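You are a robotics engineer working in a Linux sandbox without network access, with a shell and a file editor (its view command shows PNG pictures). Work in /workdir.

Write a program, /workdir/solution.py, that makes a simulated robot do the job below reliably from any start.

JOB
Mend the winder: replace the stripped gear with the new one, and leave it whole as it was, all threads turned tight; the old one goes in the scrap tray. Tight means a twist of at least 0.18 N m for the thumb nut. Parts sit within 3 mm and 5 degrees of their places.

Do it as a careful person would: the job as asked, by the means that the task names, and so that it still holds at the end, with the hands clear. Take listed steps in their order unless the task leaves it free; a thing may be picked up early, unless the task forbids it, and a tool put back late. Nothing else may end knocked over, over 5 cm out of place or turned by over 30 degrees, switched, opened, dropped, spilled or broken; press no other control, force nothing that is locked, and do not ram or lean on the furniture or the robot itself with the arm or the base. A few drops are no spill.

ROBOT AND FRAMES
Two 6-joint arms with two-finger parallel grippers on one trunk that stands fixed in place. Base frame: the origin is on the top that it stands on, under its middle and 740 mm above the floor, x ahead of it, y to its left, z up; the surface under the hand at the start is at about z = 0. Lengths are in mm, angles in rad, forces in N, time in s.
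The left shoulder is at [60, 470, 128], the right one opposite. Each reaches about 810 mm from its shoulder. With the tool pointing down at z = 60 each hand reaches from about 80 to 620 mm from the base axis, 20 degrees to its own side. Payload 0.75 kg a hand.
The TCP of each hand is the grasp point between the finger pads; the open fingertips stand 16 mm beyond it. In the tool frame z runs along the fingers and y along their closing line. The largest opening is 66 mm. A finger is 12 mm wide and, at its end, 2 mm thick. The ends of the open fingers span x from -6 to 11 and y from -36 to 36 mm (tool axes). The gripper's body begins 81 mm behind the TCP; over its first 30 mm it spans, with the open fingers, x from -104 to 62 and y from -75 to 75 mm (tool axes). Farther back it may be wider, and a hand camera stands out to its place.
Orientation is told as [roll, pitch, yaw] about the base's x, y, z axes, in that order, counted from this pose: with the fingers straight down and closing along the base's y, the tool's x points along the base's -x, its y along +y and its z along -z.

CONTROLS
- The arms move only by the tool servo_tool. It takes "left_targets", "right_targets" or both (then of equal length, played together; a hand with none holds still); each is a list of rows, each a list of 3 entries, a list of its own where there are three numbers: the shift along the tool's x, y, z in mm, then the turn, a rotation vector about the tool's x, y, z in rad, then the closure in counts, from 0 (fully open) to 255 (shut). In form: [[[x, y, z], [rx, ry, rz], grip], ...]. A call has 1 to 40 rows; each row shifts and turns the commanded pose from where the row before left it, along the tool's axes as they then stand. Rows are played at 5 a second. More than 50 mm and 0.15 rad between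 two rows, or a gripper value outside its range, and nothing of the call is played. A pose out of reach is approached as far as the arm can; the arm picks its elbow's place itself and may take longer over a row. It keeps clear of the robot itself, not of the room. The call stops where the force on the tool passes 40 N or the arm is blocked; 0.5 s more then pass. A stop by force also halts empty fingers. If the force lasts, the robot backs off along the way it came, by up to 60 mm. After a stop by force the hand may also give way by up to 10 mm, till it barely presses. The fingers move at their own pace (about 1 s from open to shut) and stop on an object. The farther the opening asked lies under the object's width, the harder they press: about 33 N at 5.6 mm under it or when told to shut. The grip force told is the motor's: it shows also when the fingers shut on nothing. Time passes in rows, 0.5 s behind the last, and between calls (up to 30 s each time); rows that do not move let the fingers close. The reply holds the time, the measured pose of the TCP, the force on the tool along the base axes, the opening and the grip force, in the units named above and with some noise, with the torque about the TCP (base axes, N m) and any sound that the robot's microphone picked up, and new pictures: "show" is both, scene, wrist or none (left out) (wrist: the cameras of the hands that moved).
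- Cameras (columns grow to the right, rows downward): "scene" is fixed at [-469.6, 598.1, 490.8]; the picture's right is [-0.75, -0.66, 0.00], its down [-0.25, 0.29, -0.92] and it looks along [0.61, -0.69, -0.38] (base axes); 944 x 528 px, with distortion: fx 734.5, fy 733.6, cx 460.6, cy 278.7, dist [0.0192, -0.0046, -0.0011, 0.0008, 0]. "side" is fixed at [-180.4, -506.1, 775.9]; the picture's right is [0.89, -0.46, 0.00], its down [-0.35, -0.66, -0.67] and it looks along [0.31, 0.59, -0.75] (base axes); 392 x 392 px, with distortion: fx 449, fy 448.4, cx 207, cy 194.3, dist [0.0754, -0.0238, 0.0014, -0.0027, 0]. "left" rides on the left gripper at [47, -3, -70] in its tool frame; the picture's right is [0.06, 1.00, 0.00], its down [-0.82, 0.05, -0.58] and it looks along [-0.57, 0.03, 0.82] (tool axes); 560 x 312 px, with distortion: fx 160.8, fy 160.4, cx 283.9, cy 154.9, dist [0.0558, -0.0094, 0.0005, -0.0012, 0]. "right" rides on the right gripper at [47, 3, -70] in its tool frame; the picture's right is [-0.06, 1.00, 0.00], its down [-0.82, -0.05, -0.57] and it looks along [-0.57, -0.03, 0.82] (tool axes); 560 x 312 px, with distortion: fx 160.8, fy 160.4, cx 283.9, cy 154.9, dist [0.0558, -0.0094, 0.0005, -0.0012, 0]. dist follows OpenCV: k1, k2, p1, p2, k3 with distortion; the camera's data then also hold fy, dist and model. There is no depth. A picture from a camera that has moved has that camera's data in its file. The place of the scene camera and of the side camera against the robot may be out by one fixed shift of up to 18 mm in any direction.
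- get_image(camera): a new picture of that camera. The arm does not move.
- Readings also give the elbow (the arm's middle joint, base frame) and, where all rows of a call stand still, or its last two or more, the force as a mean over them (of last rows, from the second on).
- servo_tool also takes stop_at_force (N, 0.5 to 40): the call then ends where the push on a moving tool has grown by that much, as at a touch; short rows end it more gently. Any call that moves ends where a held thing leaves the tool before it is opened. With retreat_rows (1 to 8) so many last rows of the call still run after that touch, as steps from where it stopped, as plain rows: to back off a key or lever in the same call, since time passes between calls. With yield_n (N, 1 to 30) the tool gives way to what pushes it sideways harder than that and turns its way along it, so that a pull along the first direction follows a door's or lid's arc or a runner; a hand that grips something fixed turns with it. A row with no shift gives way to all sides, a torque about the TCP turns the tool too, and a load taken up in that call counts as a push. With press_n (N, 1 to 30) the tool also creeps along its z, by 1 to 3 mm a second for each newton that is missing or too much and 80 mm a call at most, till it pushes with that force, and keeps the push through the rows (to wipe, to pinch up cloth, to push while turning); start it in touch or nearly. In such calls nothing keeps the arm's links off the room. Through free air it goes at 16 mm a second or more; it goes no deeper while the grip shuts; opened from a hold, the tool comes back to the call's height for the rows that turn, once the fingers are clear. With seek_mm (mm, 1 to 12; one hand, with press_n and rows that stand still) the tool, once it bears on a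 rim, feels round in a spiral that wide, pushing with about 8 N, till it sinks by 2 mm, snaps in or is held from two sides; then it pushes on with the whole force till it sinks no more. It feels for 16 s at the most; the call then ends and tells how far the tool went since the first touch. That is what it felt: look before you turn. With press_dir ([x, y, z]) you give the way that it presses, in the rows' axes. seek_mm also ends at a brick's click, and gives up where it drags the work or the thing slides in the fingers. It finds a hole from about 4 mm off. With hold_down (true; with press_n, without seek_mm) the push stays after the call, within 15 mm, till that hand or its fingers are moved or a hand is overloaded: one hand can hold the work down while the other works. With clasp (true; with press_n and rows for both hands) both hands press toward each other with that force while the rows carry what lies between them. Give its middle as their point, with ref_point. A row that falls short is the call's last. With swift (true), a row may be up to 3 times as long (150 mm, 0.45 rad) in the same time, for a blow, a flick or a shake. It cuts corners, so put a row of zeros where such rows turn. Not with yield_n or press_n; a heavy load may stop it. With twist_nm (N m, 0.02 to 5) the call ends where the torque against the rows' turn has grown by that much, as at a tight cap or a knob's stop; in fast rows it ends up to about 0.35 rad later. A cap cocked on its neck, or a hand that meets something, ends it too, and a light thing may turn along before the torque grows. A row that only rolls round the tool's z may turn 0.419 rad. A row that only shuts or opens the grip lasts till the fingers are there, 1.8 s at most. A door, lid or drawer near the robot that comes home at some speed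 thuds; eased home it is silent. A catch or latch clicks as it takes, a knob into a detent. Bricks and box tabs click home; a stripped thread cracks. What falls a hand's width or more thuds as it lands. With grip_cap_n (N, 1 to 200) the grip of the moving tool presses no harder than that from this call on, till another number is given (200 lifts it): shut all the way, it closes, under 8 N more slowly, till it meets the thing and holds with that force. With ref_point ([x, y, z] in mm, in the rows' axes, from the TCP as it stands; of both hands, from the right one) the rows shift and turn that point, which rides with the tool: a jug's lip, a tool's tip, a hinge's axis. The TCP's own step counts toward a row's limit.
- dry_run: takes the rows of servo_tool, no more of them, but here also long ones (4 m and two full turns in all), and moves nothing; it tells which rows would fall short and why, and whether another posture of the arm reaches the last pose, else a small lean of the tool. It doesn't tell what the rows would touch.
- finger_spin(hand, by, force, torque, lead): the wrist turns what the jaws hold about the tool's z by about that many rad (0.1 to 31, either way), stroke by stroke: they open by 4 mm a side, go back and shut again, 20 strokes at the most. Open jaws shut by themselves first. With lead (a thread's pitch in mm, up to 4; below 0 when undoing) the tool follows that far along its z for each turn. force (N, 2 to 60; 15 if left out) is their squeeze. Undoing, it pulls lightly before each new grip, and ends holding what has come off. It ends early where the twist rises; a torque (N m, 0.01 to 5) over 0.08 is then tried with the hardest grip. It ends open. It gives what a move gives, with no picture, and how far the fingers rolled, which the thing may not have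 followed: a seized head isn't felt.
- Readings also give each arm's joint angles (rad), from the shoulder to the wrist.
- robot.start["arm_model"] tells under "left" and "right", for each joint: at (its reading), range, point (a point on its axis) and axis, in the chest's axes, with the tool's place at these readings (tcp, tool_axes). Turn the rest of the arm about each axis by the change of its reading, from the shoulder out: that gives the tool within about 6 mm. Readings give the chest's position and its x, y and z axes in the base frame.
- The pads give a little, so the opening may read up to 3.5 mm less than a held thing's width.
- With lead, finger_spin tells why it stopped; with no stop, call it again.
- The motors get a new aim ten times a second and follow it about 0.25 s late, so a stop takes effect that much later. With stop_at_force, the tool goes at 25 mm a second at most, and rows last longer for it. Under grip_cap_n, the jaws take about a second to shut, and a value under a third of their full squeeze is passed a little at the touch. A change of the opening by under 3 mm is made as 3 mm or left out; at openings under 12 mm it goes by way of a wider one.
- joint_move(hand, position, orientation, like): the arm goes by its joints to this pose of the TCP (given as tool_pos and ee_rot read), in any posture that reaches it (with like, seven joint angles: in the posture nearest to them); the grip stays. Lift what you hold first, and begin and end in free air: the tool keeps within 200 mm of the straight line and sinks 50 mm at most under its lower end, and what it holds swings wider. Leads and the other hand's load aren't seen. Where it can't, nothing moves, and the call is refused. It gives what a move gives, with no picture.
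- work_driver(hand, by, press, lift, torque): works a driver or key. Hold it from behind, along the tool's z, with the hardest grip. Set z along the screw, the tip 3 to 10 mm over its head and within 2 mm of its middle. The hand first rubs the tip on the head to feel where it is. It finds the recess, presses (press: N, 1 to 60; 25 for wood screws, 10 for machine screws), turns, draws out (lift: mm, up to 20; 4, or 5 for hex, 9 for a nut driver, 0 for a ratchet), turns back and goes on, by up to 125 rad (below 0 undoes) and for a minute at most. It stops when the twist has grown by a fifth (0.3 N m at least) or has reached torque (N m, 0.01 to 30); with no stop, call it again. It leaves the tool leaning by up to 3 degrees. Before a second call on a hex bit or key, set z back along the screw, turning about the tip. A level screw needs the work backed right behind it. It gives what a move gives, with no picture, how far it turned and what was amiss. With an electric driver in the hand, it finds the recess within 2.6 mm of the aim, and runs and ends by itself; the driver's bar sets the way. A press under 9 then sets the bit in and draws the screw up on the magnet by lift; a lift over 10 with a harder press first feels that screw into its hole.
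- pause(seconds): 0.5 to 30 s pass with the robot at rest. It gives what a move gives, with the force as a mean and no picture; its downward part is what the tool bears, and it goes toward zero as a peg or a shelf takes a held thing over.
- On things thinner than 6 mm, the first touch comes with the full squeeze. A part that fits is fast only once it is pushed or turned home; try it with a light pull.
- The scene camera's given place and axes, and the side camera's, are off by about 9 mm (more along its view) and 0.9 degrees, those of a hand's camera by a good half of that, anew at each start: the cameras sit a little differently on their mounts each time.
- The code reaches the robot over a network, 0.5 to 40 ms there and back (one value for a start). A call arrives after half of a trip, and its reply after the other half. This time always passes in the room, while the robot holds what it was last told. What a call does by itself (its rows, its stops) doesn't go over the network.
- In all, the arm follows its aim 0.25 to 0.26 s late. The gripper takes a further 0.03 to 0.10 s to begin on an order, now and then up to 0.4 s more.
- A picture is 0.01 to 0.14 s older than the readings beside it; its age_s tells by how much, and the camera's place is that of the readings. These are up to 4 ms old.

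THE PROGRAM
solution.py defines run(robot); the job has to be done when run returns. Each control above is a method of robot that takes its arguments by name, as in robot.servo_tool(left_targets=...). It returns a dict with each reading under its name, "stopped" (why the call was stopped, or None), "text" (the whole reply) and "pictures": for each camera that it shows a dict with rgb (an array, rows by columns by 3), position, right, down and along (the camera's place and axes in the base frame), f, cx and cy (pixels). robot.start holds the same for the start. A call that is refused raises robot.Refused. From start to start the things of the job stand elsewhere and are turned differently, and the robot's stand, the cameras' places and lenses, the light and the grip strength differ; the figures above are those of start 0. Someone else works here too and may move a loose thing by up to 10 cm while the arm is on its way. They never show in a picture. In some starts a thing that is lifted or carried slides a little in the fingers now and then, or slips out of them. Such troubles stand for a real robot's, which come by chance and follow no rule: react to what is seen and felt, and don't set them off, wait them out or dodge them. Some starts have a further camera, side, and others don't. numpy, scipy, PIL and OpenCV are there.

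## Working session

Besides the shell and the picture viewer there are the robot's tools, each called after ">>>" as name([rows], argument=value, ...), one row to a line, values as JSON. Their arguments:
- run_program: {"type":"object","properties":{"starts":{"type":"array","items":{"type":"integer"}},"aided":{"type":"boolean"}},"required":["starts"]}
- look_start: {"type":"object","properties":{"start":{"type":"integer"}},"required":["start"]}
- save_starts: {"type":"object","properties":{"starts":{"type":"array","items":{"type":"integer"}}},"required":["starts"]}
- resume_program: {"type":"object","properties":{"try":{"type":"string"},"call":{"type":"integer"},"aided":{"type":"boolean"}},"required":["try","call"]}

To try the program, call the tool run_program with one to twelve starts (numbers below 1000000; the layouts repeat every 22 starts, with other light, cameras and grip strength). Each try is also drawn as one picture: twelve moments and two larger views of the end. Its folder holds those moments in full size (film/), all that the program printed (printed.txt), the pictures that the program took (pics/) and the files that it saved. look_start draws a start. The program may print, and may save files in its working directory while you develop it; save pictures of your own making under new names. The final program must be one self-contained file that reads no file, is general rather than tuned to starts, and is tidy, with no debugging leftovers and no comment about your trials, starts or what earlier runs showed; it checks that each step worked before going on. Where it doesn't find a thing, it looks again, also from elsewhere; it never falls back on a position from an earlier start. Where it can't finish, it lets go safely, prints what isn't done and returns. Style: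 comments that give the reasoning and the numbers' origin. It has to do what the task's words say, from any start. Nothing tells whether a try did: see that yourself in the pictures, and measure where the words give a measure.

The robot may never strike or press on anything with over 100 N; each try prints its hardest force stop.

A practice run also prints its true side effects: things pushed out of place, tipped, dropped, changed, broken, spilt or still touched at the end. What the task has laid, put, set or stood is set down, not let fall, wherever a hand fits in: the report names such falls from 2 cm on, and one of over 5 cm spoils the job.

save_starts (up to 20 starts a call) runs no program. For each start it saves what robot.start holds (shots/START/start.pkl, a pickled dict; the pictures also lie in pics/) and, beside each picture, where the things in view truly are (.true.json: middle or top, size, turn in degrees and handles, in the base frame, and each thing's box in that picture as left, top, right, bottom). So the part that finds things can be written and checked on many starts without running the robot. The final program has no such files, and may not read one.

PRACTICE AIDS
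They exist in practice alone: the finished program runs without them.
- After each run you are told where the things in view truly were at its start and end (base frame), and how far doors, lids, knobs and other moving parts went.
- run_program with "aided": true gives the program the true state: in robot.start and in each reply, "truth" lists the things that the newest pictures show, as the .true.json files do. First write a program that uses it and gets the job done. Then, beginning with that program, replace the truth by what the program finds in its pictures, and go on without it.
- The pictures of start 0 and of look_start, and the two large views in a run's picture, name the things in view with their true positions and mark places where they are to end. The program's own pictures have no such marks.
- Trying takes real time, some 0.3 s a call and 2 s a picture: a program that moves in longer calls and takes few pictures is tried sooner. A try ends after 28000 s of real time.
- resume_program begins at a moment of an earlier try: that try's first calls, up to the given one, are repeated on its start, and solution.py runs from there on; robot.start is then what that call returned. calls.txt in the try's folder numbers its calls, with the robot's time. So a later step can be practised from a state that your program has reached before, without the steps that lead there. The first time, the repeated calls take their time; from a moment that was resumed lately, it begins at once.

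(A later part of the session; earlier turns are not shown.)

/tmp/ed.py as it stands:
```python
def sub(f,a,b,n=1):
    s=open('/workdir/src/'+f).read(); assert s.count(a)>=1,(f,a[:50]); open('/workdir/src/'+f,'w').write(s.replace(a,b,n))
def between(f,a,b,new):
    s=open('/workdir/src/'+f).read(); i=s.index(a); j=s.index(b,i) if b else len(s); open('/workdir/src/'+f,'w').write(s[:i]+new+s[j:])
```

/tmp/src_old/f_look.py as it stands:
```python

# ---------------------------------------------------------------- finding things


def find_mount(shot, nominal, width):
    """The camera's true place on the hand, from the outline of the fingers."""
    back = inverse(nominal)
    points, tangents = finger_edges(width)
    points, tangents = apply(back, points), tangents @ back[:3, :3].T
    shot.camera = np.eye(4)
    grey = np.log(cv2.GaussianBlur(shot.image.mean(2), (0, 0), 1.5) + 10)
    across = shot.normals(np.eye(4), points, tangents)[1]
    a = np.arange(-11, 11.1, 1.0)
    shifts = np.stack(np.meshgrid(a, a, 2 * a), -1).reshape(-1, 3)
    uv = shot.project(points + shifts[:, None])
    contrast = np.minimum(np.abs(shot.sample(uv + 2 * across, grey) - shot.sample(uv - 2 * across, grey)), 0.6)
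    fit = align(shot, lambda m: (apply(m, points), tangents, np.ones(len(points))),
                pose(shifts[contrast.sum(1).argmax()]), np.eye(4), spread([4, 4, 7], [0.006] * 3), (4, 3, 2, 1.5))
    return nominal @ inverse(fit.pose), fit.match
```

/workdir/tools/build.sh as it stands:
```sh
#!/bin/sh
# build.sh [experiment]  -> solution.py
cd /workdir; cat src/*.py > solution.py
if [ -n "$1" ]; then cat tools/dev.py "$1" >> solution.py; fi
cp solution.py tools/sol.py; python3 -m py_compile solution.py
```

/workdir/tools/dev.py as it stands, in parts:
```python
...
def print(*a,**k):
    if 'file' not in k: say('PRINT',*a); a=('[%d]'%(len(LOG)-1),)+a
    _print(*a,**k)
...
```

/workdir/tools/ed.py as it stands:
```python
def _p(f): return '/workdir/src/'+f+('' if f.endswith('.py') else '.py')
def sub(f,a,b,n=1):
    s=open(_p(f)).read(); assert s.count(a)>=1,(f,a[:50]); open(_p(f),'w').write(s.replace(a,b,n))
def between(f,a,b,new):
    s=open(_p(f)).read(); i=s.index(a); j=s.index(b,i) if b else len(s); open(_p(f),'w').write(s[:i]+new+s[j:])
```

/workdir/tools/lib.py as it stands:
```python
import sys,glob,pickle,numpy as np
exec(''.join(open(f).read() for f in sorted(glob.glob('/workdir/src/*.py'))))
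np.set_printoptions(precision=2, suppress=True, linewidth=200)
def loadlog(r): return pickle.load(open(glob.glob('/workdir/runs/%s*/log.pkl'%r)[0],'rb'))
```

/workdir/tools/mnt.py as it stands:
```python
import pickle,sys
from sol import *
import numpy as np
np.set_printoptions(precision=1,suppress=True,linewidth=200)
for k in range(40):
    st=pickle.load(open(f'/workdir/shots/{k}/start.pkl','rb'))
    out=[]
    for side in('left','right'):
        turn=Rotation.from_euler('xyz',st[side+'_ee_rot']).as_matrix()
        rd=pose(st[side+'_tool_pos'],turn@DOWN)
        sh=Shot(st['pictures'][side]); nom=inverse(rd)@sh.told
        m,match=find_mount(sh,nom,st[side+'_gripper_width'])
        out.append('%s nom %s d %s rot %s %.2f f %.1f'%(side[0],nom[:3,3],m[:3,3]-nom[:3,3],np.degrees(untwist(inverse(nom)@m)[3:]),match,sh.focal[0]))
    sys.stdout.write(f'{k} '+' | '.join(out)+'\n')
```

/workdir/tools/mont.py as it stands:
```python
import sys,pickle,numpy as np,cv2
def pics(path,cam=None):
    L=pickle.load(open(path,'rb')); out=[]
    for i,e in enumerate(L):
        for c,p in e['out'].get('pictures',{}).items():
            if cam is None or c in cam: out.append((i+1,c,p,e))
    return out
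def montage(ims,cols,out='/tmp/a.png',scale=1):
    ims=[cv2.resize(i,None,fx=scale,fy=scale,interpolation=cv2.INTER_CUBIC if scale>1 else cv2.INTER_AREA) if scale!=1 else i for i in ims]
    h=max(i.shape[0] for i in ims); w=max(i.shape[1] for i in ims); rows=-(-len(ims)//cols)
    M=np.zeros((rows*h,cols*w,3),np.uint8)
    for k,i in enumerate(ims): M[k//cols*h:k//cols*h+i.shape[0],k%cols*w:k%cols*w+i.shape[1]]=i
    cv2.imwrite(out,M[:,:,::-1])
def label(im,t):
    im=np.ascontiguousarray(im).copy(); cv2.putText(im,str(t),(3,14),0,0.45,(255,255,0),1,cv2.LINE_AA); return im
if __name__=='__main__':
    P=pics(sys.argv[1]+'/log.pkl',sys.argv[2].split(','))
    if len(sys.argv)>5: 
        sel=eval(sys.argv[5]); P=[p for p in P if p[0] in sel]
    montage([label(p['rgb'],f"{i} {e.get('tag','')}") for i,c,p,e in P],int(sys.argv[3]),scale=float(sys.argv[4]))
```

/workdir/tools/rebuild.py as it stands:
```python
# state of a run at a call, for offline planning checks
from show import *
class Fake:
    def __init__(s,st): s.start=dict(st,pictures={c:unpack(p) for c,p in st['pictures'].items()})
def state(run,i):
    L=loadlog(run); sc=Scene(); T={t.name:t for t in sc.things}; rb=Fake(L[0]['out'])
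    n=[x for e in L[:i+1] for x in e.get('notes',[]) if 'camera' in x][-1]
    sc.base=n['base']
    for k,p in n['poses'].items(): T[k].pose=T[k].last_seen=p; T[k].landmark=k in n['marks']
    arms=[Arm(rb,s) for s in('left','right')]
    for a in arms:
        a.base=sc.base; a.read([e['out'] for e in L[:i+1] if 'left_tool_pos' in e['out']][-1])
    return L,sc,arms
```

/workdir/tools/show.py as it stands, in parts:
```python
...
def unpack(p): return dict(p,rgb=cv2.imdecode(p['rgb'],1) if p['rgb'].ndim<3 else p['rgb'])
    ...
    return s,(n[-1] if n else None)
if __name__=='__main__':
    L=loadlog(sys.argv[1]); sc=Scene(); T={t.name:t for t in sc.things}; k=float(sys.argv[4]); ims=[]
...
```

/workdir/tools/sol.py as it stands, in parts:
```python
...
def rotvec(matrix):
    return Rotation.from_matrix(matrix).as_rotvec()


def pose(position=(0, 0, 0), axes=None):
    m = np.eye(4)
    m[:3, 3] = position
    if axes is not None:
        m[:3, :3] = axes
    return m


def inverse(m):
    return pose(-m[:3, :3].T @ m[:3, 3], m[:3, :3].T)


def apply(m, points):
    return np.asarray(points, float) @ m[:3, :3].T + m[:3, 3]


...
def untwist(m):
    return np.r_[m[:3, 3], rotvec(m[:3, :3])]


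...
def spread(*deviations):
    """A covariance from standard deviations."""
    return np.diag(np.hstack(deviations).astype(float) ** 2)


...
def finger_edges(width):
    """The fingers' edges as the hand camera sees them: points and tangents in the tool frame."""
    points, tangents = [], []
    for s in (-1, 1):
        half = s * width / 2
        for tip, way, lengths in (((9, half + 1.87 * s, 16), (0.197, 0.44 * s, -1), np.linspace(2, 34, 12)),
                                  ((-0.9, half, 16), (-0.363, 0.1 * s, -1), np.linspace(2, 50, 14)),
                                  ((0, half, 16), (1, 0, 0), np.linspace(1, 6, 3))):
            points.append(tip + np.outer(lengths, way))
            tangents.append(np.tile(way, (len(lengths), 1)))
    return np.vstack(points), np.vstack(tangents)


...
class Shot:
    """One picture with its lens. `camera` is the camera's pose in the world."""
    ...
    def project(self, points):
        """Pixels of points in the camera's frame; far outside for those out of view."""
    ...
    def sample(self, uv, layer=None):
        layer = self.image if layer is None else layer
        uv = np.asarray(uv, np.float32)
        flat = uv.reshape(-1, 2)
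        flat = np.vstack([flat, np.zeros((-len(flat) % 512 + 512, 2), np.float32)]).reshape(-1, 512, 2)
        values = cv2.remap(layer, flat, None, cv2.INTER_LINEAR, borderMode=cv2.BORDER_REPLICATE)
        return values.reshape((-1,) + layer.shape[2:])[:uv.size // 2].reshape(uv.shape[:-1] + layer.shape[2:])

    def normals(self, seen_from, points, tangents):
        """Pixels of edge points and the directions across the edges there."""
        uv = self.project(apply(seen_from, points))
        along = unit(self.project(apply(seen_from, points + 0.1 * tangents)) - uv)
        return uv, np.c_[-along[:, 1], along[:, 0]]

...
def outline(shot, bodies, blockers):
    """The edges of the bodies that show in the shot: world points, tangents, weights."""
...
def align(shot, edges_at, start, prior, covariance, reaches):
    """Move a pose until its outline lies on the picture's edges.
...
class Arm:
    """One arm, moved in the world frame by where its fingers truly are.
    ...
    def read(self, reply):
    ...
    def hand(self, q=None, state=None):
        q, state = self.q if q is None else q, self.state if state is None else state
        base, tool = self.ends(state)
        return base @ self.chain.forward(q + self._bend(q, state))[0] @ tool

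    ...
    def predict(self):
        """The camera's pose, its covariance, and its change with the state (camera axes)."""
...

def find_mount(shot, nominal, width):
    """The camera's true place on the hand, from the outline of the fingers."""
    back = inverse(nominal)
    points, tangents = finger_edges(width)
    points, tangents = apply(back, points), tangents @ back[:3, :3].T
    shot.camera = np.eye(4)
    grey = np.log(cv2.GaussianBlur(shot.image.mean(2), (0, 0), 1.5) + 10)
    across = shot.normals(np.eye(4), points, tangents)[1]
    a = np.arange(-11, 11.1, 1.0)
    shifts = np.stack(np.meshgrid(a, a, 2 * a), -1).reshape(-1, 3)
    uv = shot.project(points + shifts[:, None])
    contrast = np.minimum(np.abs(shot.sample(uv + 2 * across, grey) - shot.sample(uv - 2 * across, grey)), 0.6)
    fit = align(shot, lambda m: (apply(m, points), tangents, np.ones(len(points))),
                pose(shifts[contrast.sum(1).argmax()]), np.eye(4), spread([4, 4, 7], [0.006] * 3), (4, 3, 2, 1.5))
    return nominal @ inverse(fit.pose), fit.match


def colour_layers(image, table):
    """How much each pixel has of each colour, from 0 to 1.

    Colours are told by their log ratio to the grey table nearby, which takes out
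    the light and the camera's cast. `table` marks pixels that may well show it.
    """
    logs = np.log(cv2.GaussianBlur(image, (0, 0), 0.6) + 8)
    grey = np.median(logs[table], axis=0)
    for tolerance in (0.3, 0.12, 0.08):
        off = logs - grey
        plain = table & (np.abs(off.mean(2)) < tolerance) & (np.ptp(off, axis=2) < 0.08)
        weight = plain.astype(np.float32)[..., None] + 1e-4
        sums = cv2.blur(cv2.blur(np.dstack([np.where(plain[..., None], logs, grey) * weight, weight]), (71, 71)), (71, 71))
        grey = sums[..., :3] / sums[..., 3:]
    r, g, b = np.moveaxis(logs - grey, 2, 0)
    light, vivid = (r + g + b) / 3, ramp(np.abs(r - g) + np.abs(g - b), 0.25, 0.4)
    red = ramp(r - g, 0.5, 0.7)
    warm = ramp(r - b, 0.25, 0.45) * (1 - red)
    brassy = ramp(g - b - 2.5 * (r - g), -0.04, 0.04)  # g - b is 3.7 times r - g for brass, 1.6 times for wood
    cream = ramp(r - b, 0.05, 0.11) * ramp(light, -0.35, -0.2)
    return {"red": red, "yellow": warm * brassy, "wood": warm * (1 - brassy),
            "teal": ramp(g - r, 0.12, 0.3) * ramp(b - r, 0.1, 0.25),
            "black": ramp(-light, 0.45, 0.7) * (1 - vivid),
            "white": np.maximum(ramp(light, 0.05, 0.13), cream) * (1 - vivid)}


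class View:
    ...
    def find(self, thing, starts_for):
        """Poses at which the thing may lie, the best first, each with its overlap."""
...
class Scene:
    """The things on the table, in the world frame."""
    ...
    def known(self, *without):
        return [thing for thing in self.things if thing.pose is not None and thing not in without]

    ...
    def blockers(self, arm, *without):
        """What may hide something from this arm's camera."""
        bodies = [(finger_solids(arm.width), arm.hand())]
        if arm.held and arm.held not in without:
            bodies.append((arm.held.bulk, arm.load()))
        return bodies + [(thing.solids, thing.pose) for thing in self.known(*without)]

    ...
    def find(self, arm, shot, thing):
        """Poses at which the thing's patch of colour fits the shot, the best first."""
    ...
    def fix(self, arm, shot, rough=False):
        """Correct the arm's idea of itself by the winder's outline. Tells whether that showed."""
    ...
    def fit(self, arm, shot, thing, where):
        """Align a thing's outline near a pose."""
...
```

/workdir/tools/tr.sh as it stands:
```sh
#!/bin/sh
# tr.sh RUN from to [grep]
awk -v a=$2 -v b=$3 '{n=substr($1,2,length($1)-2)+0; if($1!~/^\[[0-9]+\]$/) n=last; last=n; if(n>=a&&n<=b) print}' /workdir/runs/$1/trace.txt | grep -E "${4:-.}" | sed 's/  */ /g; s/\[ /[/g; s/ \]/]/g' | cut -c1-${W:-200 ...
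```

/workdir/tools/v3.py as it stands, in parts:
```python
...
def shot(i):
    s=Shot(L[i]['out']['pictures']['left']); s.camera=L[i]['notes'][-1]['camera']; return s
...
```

```bash
cd /workdir/tools; python3 - <<'E'
from ed import *
sub('c_parts','''                                  ((0, half, 16), (1, 0, 0), np.linspace(1, 6, 3))):''','''                                  ((8.7, half + 0.35 * s, 16), (-0.36, 0.097 * s, -1), np.linspace(16, 50, 10)),
                                  ((0, half, 16), (1, 0, 0), np.linspace(1, 6, 3))):''')
sub('c_parts','''    """The fingers' edges as the hand camera sees them: points and tangents in the tool frame."""''','''    """Points and tangents, in the tool frame, on each finger's back, both sides of its pad, and its end."""''')
between('f_look','def find_mount','def colour_layers','''def find_mount(shot, nominal, width):
    """The camera's true place on the hand, from the outline of the fingers. It is off by up to 15 mm."""
    back = inverse(nominal)
    points, tangents = finger_edges(width)
    points, tangents = apply(back, points), tangents @ back[:3, :3].T
    shot.camera = np.eye(4)
    grey = np.log(cv2.GaussianBlur(shot.image.mean(2), (0, 0), 1.5) + 10)
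    across = shot.normals(np.eye(4), points, tangents)[1]
    a = np.arange(-12, 12.1, 1.0)
    shifts = np.stack(np.meshgrid(a, a, 2 * a), -1).reshape(-1, 3)
    uv = shot.project(points + shifts[:, None])
    contrast = np.minimum(np.abs(shot.sample(uv + 2 * across, grey) - shot.sample(uv - 2 * across, grey)), 0.3).sum(1)
    fits = []
    for _ in range(6):
        shift = shifts[contrast.argmax()]
        contrast[np.linalg.norm(shifts - shift, axis=1) < 4] = 0
        fits.append(align(shot, lambda m: (apply(m, points), tangents, np.ones(len(points))),
                          pose(shift), np.eye(4), spread([4, 4, 7], [0.006] * 3), (4, 3, 2, 1.5)))
    best = max(fits, key=lambda fit: fit.match)
    return nominal @ inverse(best.pose), best.match


''')
E
cd /workdir; tools/build.sh; cd tools; python3 mnt.py | sed 's/nom \[[^]]*\]//g; s/ f 160.8//g'
```

```text
0 l  d [ 2.9 -1.9 -2.2] rot [ 0.1  0.4 -0. ] 0.97 | r  d [11.1 -0.7 -6.3] rot [ 0.2 -0.1  0.5] 0.95
1 l  d [-4.1  0.4 -0.3] rot [-0.2  0.4 -0.2] 0.97 | r  d [ 11.9  -0.5 -11.6] rot [ 0.2 -0.2 -0.3] 0.97
2 l  d [-3.1  0.5  2.3] rot [-0.2 -0.2 -0.1] 0.97 | r  d [ 8.5 -2.9 -0.2] rot [-0.2 -0.4  0.1] 0.92
3 l  d [-7.2 -2.9  3.7] rot [ 0.3  0.2 -0.1] 0.97 | r  d [ 0.6  2.4 -1.1] rot [-0.3 -0.2  0.3] 0.95
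4 l  d [-7.1  1.   1.4] rot [0.1 0.3 0.4] 0.96 | r  d [ 3.2  0.7 -0.7] rot [ 0.3 -0.2  0.1] 0.96
5 l  d [ 6.6 -5.8 -0.8] rot [0.2 0.2 0.3] 0.95 | r  d [-9.5 -0.1  2.2] rot [ 0.3 -0.4 -0.3] 0.92
6 l  d [ 6.2  0.2 -3.3] rot [0.1 0.3 0.3] 0.96 | r  d [10.1 -1.7 -4.8] rot [-0.3 -0.  -0.1] 0.97
7 l  d [ 0.4  3.8 -0.5] rot [-0.1  0.2 -0.3] 0.97 | r  d [-1.9 -2.8  4.1] rot [ 0.1 -0.2  0.2] 0.96
8 l  d [ -2.8  -3.8 -10.8] rot [ 0.1  0.2 -0.2] 0.94 | r  d [-0.4 -0.7  3.7] rot [-0.4 -0.1  0.4] 0.96
9 l  d [ 0.7  2.1 -4. ] rot [-0.1  0.2 -0.3] 0.97 | r  d [-1.6  1.7  0.8] rot [-0.   0.1  0.2] 0.97
10 l  d [ 2.9 -2.1 -1.9] rot [0.1 0.5 0.4] 0.97 | r  d [2.3 1.6 5.3] rot [-0.2 -0.1  0.4] 0.97
11 l  d [  4.2  -9.3 -12. ] rot [ 0.1 -0.1  0.2] 0.94 | r  d [-2.  -0.4  0.5] rot [ 0.  -0.   0.1] 0.91
12 l  d [ 5.8 -2.  -9. ] rot [0.1 0.  0.2] 0.91 | r  d [ 2.1  2.5 -3.1] rot [ 0.   0.2 -0.2] 0.97
13 l  d [-1.1 -0.1  0.8] rot [ 0.3  0.1 -0.2] 0.90 | r  d [-3.7  1.7  4.8] rot [-0.1 -0.3  0.3] 0.95
14 l  d [-0.8 -1.3  0. ] rot [-0.1 -0.1  0.1] 0.95 | r  d [ 2.4 -1.8 -4.3] rot [ 0.1  0.1 -0.3] 0.97
15 l  d [ 5.2  0.9 -7.7] rot [-0.   0.2 -0.1] 0.95 | r  d [ 3.2 -1.8  9.9] rot [ 0.1 -0.1 -0.1] 0.97
16 l  d [-1.6  4.4 10. ] rot [-0.3  0.1 -0.3] 0.97 | r  d [-4.1 -1.1  0.2] rot [-0.1  0.2 -0.2] 0.96
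17 l  d [-9.   3.1  8.1] rot [-0.1  0.2 -0.1] 0.96 | r  d [ 1.4  1.3 -1. ] rot [-0.  -0.1  0.3] 0.96
18 l  d [-10.5   3.2  10.2] rot [0.1 0.3 0.1] 0.95 | r  d [-1.4 -0.1 -6.5] rot [-0.2 -0.1 -0. ] 0.99
19 l  d [-1.3  0.9 -4.5] rot [0.3 0.1 0.5] 0.95 | r  d [ 0.7  2.  -1. ] rot [ 0.1 -0.2 -0.5] 0.96
20 l  d [ 3.7 -3.2 -6.2] rot [0.1 0.4 0.1] 0.97 | r  d [-3.8 -3.3  0.4] rot [ 0.2 -0.2 -0.6] 0.97
21 l  d [-5.2  3.3  9. ] rot [ 0.4  0.2 -0.5] 0.97 | r  d [ 6.3  5.9 -8.5] rot [-0.1  0.   0. ] 0.96
22 l  d [-7.6 -4.9  0.1] rot [ 0.   0.1 -0.8] 0.96 | r  d [-0.1 -1.9  1.6] rot [ 0.4  0.2 -0.2] 0.96
23 l  d [-2.1  2.1 -4. ] rot [-0.3  0.3  0.3] 0.94 | r  d [-5.4 -2.   1.9] rot [-0.   0.1 -0.3] 0.96
24 l  d [1.2 5.2 5.5] rot [-0.2  0.1 -0. ] 0.96 | r  d [ 1.8 -0.1 -5.7] rot [0.5 0.1 0.4] 0.96
25 l  d [ 0.5  7.1 -1.2] rot [-0.1  0.2 -0.4] 0.96 | r  d [ 1.9  1.6 -3.5] rot [0.3 0.3 0.1] 0.96
26 l  d [5.1 3.6 3.3] rot [0.1 0.2 0.6] 0.88 | r  d [-2.1 -7.   3.1] rot [-0.1 -0.1  0.3] 0.88
27 l  d [-0.1 -1.2  8.9] rot [0.4 0.2 0.1] 0.92 | r  d [-0.5 -0.9  1.3] rot [-0.2  0.2  0.3] 0.95
28 l  d [ 6.1  2.1 -3.1] rot [-0.1  0.2  0.5] 0.88 | r  d [ 0.8  1.9 -3.6] rot [-0.2  0.  -0.1] 0.97
29 l  d [ 4.8  2.8 -6.2] rot [-0.4 -0.  -0.1] 0.95 | r  d [ 1.8  1.1 -6. ] rot [-0.3 -0.2  0.3] 0.94
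30 l  d [-4.1  0.4  0.7] rot [-0.   0.6  0.4] 0.97 | r  d [-2.3  2.5  1.3] rot [ 0.2 -0.  -0.1] 0.94
31 l  d [-0.5  1.4 -8.4] rot [ 0.2  0.2 -0.3] 0.97 | r  d [-1.3  3.3  3.7] rot [ 0.2 -0.2 -0.1] 0.97
32 l  d [ 4.2 -6.8 -3. ] rot [ 0.  -0.1 -0.1] 0.97 | r  d [ 0.5  4.3 -1.4] rot [ 0.1 -0.1 -0.3] 0.96
33 l  d [-1.1  3.  -3.1] rot [-0.2  0.3 -0.5] 0.97 | r  d [-8.   1.1  7.2] rot [-0.3  0.1  0.5] 0.92
34 l  d [-5.9  5.9 -1.2] rot [-0.2  0.4  0. ] 0.96 | r  d [-1.5 -2.6  6.2] rot [-0.2 -0.3 -0.1] 0.94
35 l  d [ 4.8 -3.5  2.6] rot [-0.3  0.3 -0.1] 0.96 | r  d [-6.9 -2.8  7.4] rot [ 0.2  0.1 -0.2] 0.97
36 l  d [ 0.7 -2.1  1.3] rot [-0.  -0.  -0.1] 0.90 | r  d [-1.7 -3.   6.9] rot [-0.  -0.3  0. ] 0.92
37 l  d [-1.7  2.   5.4] rot [ 0.2  0.5 -0. ] 0.94 | r  d [-1.5 -1.2  9.2] rot [ 0.  -0.1 -0. ] 0.91
38 l  d [-7.3 -1.2  6.2] rot [-0.2  0.1 -0.4] 0.95 | r  d [ 2.6 -1.7 -6.4] rot [-0.   0.4 -0.6] 0.97
39 l  d [ 4.   4.6 -4.3] rot [-0.3  0.2  0.1] 0.96 | r  d [ 5.4  8.1 -4.3] rot [ 0.3 -0.   0.3] 0.96
```

```bash
cd /workdir; sed -i 's/a = np.arange(-12, 12.1, 1.0)/a = np.arange(-15, 15.1, 1.0)/' src/f_look.py; W=190 tools/tr.sh 021_start4 0 34; cd tools; python3 show.py 021_start4 "range(0,26)" 2 1.2 - g
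```

```text
[0] mount [40.24 -1.98 -68.83] 0.97
[0] mount [51.03 2.84 -71.12] 0.98
[0] ===== finding the winder and the parts t=0
[1] sync hand [300.5 -469.3 325.9] yaw -0.00 w 66.0 F [0.4 -0.1 3.5] Tz -0.03
[2] move 1 miss [-0.8 -0.5 -0.9] hand [299.3 -470.6 319.1] yaw -0.00 w 66.0 F [9.7 0.9 10.2] Tz 0.00
[3] sync hand [303. 391.2 262.4] yaw -0.00 w 66.0 F [0.5 -0.8 4.8] Tz 0.04
[4] move 1 miss [-1.9 1.1 -3.6] hand [158.1 101.1 316.4] yaw 0.00 w 66.0 F [-3.3 15.6 -10.5] Tz -0.05
[4] find winder [('0.84', [216.0, 223.0, 0.0], 0), ('0.84', [216.0, 221.0, 0.0], 0), ('0.84', [217.0, 223.0, 0.0], 0), ('0.34', [217.0, 287.0, 0.0], 0)]
[4] find winder [('0.84', [-1.0, -0.0, 0.0], 0), ('0.83', [-2.0, -0.0, 0.0], 0), ('0.81', [3.0, 1.0, 0.0], 0), ('0.52', [2.0, 15.0, 0.0], 0)]
[4] fix l True 0.77/801 hand [-80.4 -108.9 317.] yaw -0.09 moved [-14.1 8. 0.6] 3.2deg
[4] find leaflet [('0.54', [112.0, -18.0, 0.0], 62), ('0.54', [113.0, -17.0, 0.0], 62), ('0.53', [113.0, -18.0, 0.0], 62), ('0.51', [119.0, -17.0, 0.0], 62)]
[4] track leaflet True 0.79/348 0.79/348 0.79/348 0.80/348 [117.4 -17.3 -0.5] yaw -4.2 tilt 62.0 | TRUE [214. -23. 133.] yaw -4 tilt 0 z [0.0, 265.0]
[4] find scrap tray [('0.95', [-5.0, 295.0, 0.0], 0), ('0.95', [-5.0, 295.0, 0.0], 0), ('0.95', [-5.0, 294.0, 0.0], 0), ('0.95', [-5.0, 294.0, 0.0], 0)]
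[4] track scrap tray True 0.84/174 0.84/174 0.87/174 0.87/174 [-4.8 293.9 0.1] yaw -0.4 tilt 1.2 
[4] find new gear [('0.41', [540.0, -450.0, 0.0], 0)]
[4] track new gear False None | TRUE [52. -278. 11.] yaw 48 tilt 0 z [0.0, 22.0]
[5] move 1 miss [1.6 1.1 -1.7] hand [-19.1 12.1 248.3] yaw -0.08 w 66.0 F [4.6 -10.4 6.3] Tz 0.03
[5] fix l False 0.38/781 hand [-19.1 12.1 248.3] yaw -0.08 moved [0. -0. 0.] 0.0deg
[5] find new gear []
[5] track new gear False None | TRUE [52. -278. 11.] yaw 48 tilt 0 z [0.0, 22.0]
[6] move 1 miss [1. 0.5 -1.8] hand [-11.5 -1. 198.2] yaw 0.73 w 66.0 F [0.8 0.4 5.7] Tz -0.03
[6] fix l False 0.34/623 hand [-11.5 -1. 198.2] yaw 0.73 moved [0. 0. 0.] 0.0deg
[6] find new gear [('0.40', [517.0, 516.0, 0.0], 0)]
[6] track new gear False None | TRUE [52. -278. 11.] yaw 48 tilt 0 z [0.0, 22.0]
[7] move 1 miss [-0.7 0.9 -0.4] hand [-11.4 23.2 199.6] yaw -0.87 w 66.0 F [6. -11.6 2.9] Tz 0.04
[7] fix l False 0.31/622 hand [-11.4 23.2 199.6] yaw -0.87 moved [0. -0. 0.] 0.0deg
[7] find new gear [('0.76', [64.0, -289.0, 0.0], 0), ('0.43', [160.0, -751.0, 0.0], 0), ('0.34', [350.0, -569.0, 0.0], 0), ('0.32', [70.0, -127.0, 0.0], 0)]
[7] track new gear True 0.73/159 [62.5 -284.3 -1.] yaw -3.9 tilt 0.5 | TRUE [52. -278. 11.] yaw 48 tilt 0 z [0.0, 22.0]
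[8] move 1 miss [1.1 -0.6 1.8] hand [92.7 247.5 321.8] yaw -0.11 w 66.0 F [-8.3 -0.9 -12.3] Tz 0.04
[9] move 1 miss [-2.1 0.2 -7.1] hand [-87.4 -215.3 242.9] yaw 1.10 w 66.0 F [-4.5 -23.9 -11.6] Tz 0.00
[9] find winder [('0.86', [19.0, -16.0, 0.0], 0), ('0.85', [17.0, -16.0, 0.0], 0), ('0.85', [18.0, -13.0, 0.0], 0), ('0.85', [19.0, -16.0, 0.0], 0)]
[9] fix r True 0.85/773 hand [-86.4 -199.4 240.5] yaw 1.22 moved [1. 15.9 -2.4] 7.4deg
[10] move 1 miss [1.6 2. -2.] hand [-55.1 -173.2 198.] yaw 1.90 w 66.0 F [-4.9 -12.7 -3.3] Tz -0.01
[10] fix r True 0.89/476 hand [-55.5 -174.6 197.8] yaw 1.90 moved [-0.5 -1.4 -0.2] 0.1deg
[11] move 1 miss [-0.8 -0.2 -1.2] hand [-78.7 -164.5 198.8] yaw 0.30 w 66.0 F [-5.1 -25.8 -10.6] Tz 0.04
[11] fix r True 0.78/280 hand [-79.2 -164.8 198.3] yaw 0.30 moved [-0.5 -0.3 -0.4] 0.1deg
[11] ===== bringing the new gear within reach t=35
[12] move 1 miss [-1.7 -0.3 -6.5] hand [62.9 -284. 76.] yaw -0.06 w 38.1 F [5.2 10.6 1.8] Tz -0.02
[12] fix r True 0.75/26 hand [65.6 -281.1 76.4] yaw -0.06 moved [2.7 2.9 0.4] 0.1deg
[12] find new gear [('0.80', [52.0, -277.0, 0.0], 0), ('0.36', [572.0, -485.0, 0.0], 0)]
[12] track new gear True 0.39/169 0.98/169 [52.4 -277.2 -0.8] yaw -6.4 tilt 0.1 | TRUE [52. -278. 11.] yaw 48 tilt 0 z [0.0, 22.0]
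[13] move 1 miss [-1.6 -1.7 -5.9] hand [52.8 -279.2 76.9] yaw -0.12 w 38.1 F [6.6 13.2 -1.7] Tz 0.08
[13] fix r True 0.69/30 hand [52.9 -279.3 76.4] yaw -0.12 moved [0.1 -0. -0.5] 0.0deg
[13] track new gear True 0.95/169 [52.2 -277.4 -0.9] yaw -6.5 tilt 0.3 | TRUE [52. -278. 11.] yaw 48 tilt 0 z [0.0, 22.0]
[14] move 1 miss [-0.2 -0.4 4.6] hand [54.1 -277.8 50.2] yaw -0.11 w 38.1 F [2.4 4.1 5.5] Tz -0.08
[14] fix r False 0.00/0 hand [54.1 -277.8 50.2] yaw -0.11 moved [-0. 0. 0.] 0.0deg
[14] track new gear True 0.95/162 [52. -277.1 -0.5] yaw -6.4 tilt 0.3 | TRUE [52. -278. 11.] yaw 48 tilt 0 z [0.0, 22.0]
[18] settle 0.9 hand [55.5 -277.2 45.8] yaw -0.11 w 38.1 F [2.4 3.4 0.9] Tz -0.01
[19] move 1 miss [0.7 -0.7 0.6] hand [54.7 -277.9 28.6] yaw -0.11 w 38.1 F [1.8 3.4 5.5] Tz -0.01
[19] fix r False 0.00/0 hand [54.7 -277.9 28.7] yaw -0.11 moved [-0. 0. 0.] 0.0deg
[19] track new gear True 0.90/145 [52. -277.2 -0.9] yaw -6.5 tilt 0.2 | TRUE [52. -278. 11.] yaw 48 tilt 0 z [0.0, 22.0]
[20] settle 0.9 hand [54.2 -278. 27.] yaw -0.11 w 38.1 F [-4.2 -6.4 2.] Tz 0.07
[21] fingers 0 gf 33.0 hand [53.8 -278. 26.6] yaw -0.11 w 20.6 F [-8.9 -11. 1.2] Tz 0.00
[22] move 1 miss [-0.5 -0.8 -5.3] hand [53.3 -278.8 37.4] yaw -0.11 w 20.6 F [-1.1 -2.6 -8.7] Tz 0.01 load [51.2 -278.9 9.9]
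[22] fix r False 0.00/0 hand [53.3 -278.8 37.4] yaw -0.11 moved [-0. 0. 0.] 0.0deg
[22] grasp new gear 0.89 in hand [1.3 -0.1 27.9] lean [0.2 0.1] w 20.6 load [51.6 -279.1 9.5] yaw -6.1 tilt 0.9 | TRUE [51. -280. 21.] yaw 48 tilt 1 z [10.0, 32.0]
[22] spot cover [-144.7 11.8 0.] yaw -0.0 tilt 0.0
[22] spot new gear [-119.6 -131.7 0.] yaw -0.0 tilt 0.0
[23] move 3 miss [-0.7 -3. -4.2] hand [-118.9 -134.6 41.7] yaw -0.01 w 20.6 F [-2.1 -23. -2.1] Tz 0.01 load [-120.4 -135. 13.8]
[23] fix r True 0.79/68 hand [-119. -135.1 42.1] yaw -0.01 moved [-0.1 -0.5 0.4] 0.1deg
[23] grasp new gear 0.85 in hand [1.3 -0.1 28.] lean [0.3 0.1] w 20.6 load [-120.4 -135.6 14.1] yaw -0.3 tilt 0.7 | TRUE [-120. -134. 26.] yaw 54 tilt 1 z [14.0, 37.0]
[24] move 1 miss [-0.4 1. -0.6] hand [-118.6 -130.6 32.3] yaw -0.01 w 20.6 F [0.7 7.7 4.3] Tz -0.02 load [-120. -130.6 4.4]
[29] touch 20.0 hand [-118.5 -129.1 27.3] yaw -0.01 w 20.6 F [1.2 7.7 13.] Tz 0.01 load [-119.9 -128.9 -0.7]
[30] relax hand [-118.4 -129.2 27.3] yaw -0.01 w 20.6 F [-0.4 -13.1 -2.3] Tz -0.04 load [-119.7 -129. -0.7]
[31] fingers 38 gf 0.1 hand [-119. -128.6 27.2] yaw -0.02 w 38.4 F [0.2 -3. -0.7] Tz 0.00
[32] move 1 miss [-0.6 1. -8.] hand [-119.2 -128.5 74.2] yaw -0.02 w 38.4 F [1.3 2.9 -6.5] Tz -0.01
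[32] fix r True 1.00/66 hand [-119.4 -127.5 74.] yaw -0.02 moved [-0.2 1. -0.2] 0.1deg
[32] track new gear True 0.91/169 [-120.4 -128. 0.6] yaw -0.0 tilt 0.3 | TRUE [-119. -128. 11.] yaw 54 tilt 0 z [0.0, 22.0]
[32] ===== taking the yarn cone off t=69
[33] move 1 miss [-3.4 -0. 0.5] hand [-10.8 -686.7 320.5] yaw -0.11 w 38.4 F [-4.9 2.6 -11.8] Tz -0.04
[34] move 1 miss [1.5 -2.2 0.3] hand [3.5 -47.2 183.3] yaw 0.00 w 52.0 F [-4.6 11.2 -4.] Tz -0.06
[34] fix l False 0.44/642 hand [3.5 -47.2 183.3] yaw 0.00 moved [0. -0. 0.] 0.0deg
```

View /tmp/a.png

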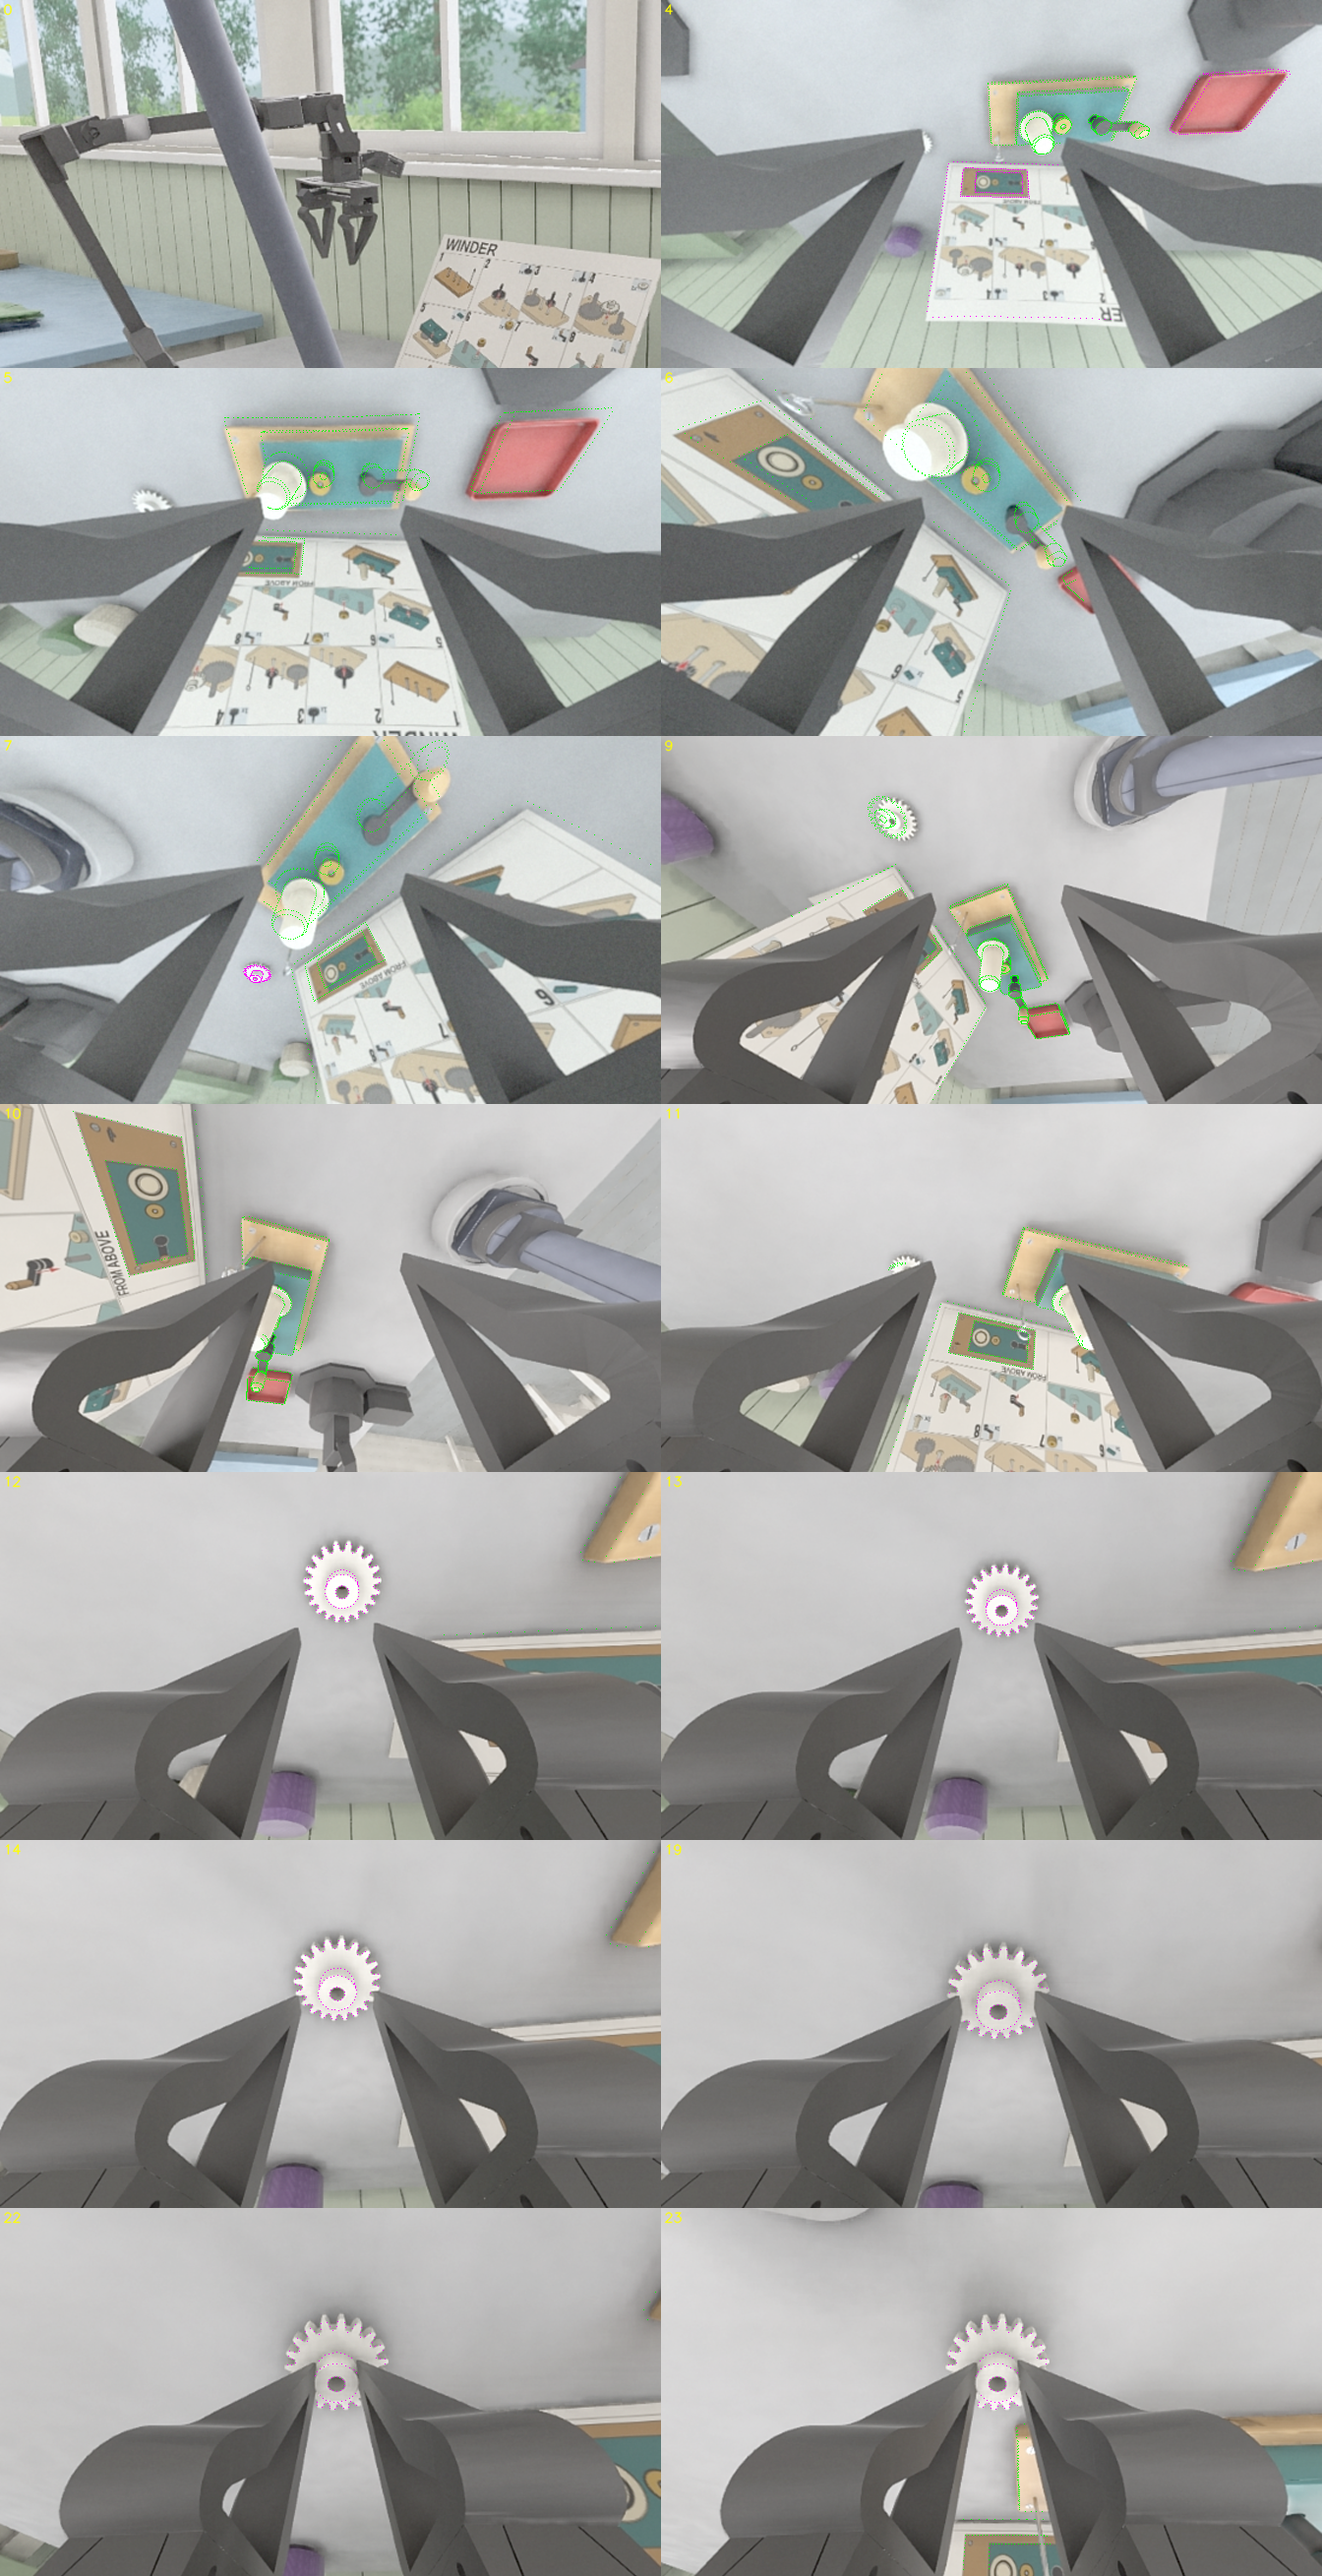

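```bash
cd /workdir/tools; cat > replay.py <<'E'
# replay the fixes of a run through the current filter
from show import *
from rebuild import Fake
import builtins
def replay(run,upto=10**9,side=None,verbose=True,hook=None):
    L=loadlog(run); sc=Scene(); T={t.name:t for t in sc.things}; rb=Fake(L[0]['out'])
    arms={s:Arm(rb,s) for s in('left','right')}; ready=set(); first=True; res=[]
    G=globals(); 
    for i,e in enumerate(L[:upto+1]):
        ns=[x for x in e.get('notes',[]) if 'camera' in x]
        if not ns: continue
        n=ns[-1]; a=arms[n['side']]
        if first:
            for b in arms.values(): b.base=n['base']
            first=False
        if side and n['side']!=side: continue
        sc.base=n['base']
        for t in sc.things: t.pose=n['poses'].get(t.name); t.landmark=t.name in n['marks']
        a.read([x['out'] for x in L[:i+1] if n['side']+'_tool_pos' in x['out']][-1])
        a.held=T.get(n['held']); a.grasp=n['grasp']
        s=Shot(unpack(e['out']['pictures'][n['side']])); h0=a.hand(); FIT.clear()
        if hook: hook(i,sc,a,s)
        ok=sc.fix(a,s,rough=a not in ready)
        if ok: ready.add(a)
        h=a.hand(); f=FIT[-1] if FIT else None
        res.append((i,ok,[(x.match,x.count) for x in FIT],h[:3,3]-h0[:3,3],h[:3,3]-n['hand'][:3,3]))
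        if verbose: print(i,a.side[0],ok,' '.join('%.2f/%d'%(x.match,x.count) for x in FIT),'hand',h[:3,3].round(1),'moved',(h[:3,3]-h0[:3,3]).round(1),'%.1fdeg'%np.degrees(np.linalg.norm(untwist(inverse(h)@h0)[3:])),'vs run',(h[:3,3]-n['hand'][:3,3]).round(1),'age',e['out']['pictures'][n['side']].get('age_s'))
    return L,sc,arms,res
import lib
FIT=[]; _al=lib.align
def _w(*a,**k):
    r=_al(*a,**k); FIT.append(r); return r
lib.align=_w
if __name__=='__main__':
    replay(sys.argv[1],int(sys.argv[2]),sys.argv[3] if len(sys.argv)>3 else None)
E
cat > t.py <<'E'
from replay import *
def hook(i,sc,a,s):
    cam,before,slope=a.predict(); s.camera=cam
    print(i,'sd',np.sqrt(np.diag(before))*[1,1,1,57,57,57])
    lm=[t for t in sc.known() if t.landmark]; bl=sc.blockers(a,*lm)
    def edges_at(where):
        shift=where@inverse(cam); return outline(s,[(t.solids,shift@t.pose) for t in lm],bl)
    f=sc.find(a,s,sc.whole)
    for st in [cam]+[w@cam for w in f[:1]]:
        fit=_al(s,edges_at,st,cam,spread([30]*3,[.1]*3),(8,5,4,2.5,1.5,1.5,1.5,1.5,1.5))
        true=cam@inverse(fit.pose)@cam
        h=true@inverse(a.mount); raw=a.base@a.reading
        print('   free %.2f'%fit.match,'hand',h[:3,3],'vs reading',h[:3,3]-raw[:3,3],np.degrees(rotvec(h[:3,:3]@raw[:3,:3].T)))
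from replay import _al
replay('021_start4',40,'left',hook=hook)
E
python3 t.py
```

```text
4 sd [33.08 27.85 22.12  2.7   4.57  5.58]
   free 0.77 hand [ -80.43 -108.79  316.93] vs reading [-14.15   8.11   0.53] [-1.51 -2.55 -1.09]
   free 0.77 hand [ -80.59 -108.84  316.95] vs reading [-14.31   8.06   0.55] [-1.5  -2.58 -1.09]
4 l True 0.77/801 hand [ -80.4 -108.9  317.1] moved [-14.1   8.    0.7] 3.2deg vs run [-0.   0.   0.1] age 0.105
5 sd [3.   4.99 3.42 0.23 0.24 0.23]
   free 0.41 hand [-24.63  14.36 248.85] vs reading [-14.04  11.03   0.75] [-0.17 -5.24 -2.42]
   free 0.77 hand [-30.38  17.98 248.56] vs reading [-19.79  14.65   0.46] [-1.01 -3.21 -1.66]
5 l False 0.38/780 hand [-19.2  12.2 248.4] moved [ 0. -0.  0.] 0.0deg vs run [-0.   0.   0.1] age 0.079
6 sd [5.85 2.35 1.76 0.25 0.31 0.2 ]
   free 0.39 hand [ -0.19  -6.72 193.25] vs reading [ 2.32  2.88 -4.85] [ 1.5   2.35 -4.23]
   free 0.85 hand [-21.74   5.93 198.2 ] vs reading [-19.22  15.53   0.1 ] [-1.06 -3.14 -2.05]
6 l False 0.34/623 hand [-11.5  -1.  198.3] moved [0. 0. 0.] 0.0deg vs run [-0.   0.   0.1] age 0.085
7 sd [2.45 5.77 3.99 0.39 0.25 0.33]
   free 0.37 hand [-17.35   9.59 193.75] vs reading [-13.98  -4.64  -5.75] [ 4.85 -5.6  -2.41]
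   free 0.83 hand [-23.36  29.31 199.07] vs reading [-19.99  15.08  -0.43] [-0.86 -3.1  -2.01]
7 l False 0.30/622 hand [-11.4  23.2 199.7] moved [ 0. -0.  0.] 0.0deg vs run [-0.   0.   0.1] age 0.104
34 sd [4.22 2.8  1.66 0.23 0.2  0.25]
   free 0.42 hand [  0.8  -46.35 184.11] vs reading [-13.29   8.59   1.11] [-1.47 -2.16 -1.87]
   free 0.85 hand [ -2.35 -38.91 182.75] vs reading [-16.45  16.03  -0.25] [-0.9  -3.28 -2.21]
34 l False 0.44/642 hand [  3.5 -47.1 183.3] moved [ 0. -0.  0.] 0.0deg vs run [-0.   0.   0.1] age 0.091
35 sd [4.23 2.85 1.67 0.22 0.21 0.27]
   free 0.37 hand [  3.01 -47.59 140.08] vs reading [-10.14   5.18  -4.42] [ 2.02 -0.3  -2.81]
35 l False 0.27/587 hand [  2.5 -45.  144.7] moved [ 0. -0.  0.] 0.0deg vs run [-0.   0.   0.1] age 0.09
36 sd [4.22 2.87 1.72 0.22 0.21 0.28]
   free 0.28 hand [  6.63 -42.8  122.86] vs reading [-5.9   7.52 -4.84] [ 1.19  0.73 -0.64]
   free 0.46 hand [  4.68  65.96 127.05] vs reading [ -7.85 116.27  -0.65] [  5.16  -1.01 177.18]
36 l False 0.23/522 hand [  1.9 -42.6 127.9] moved [ 0. -0.  0.] 0.0deg vs run [-0.  -0.   0.1] age 0.102
```

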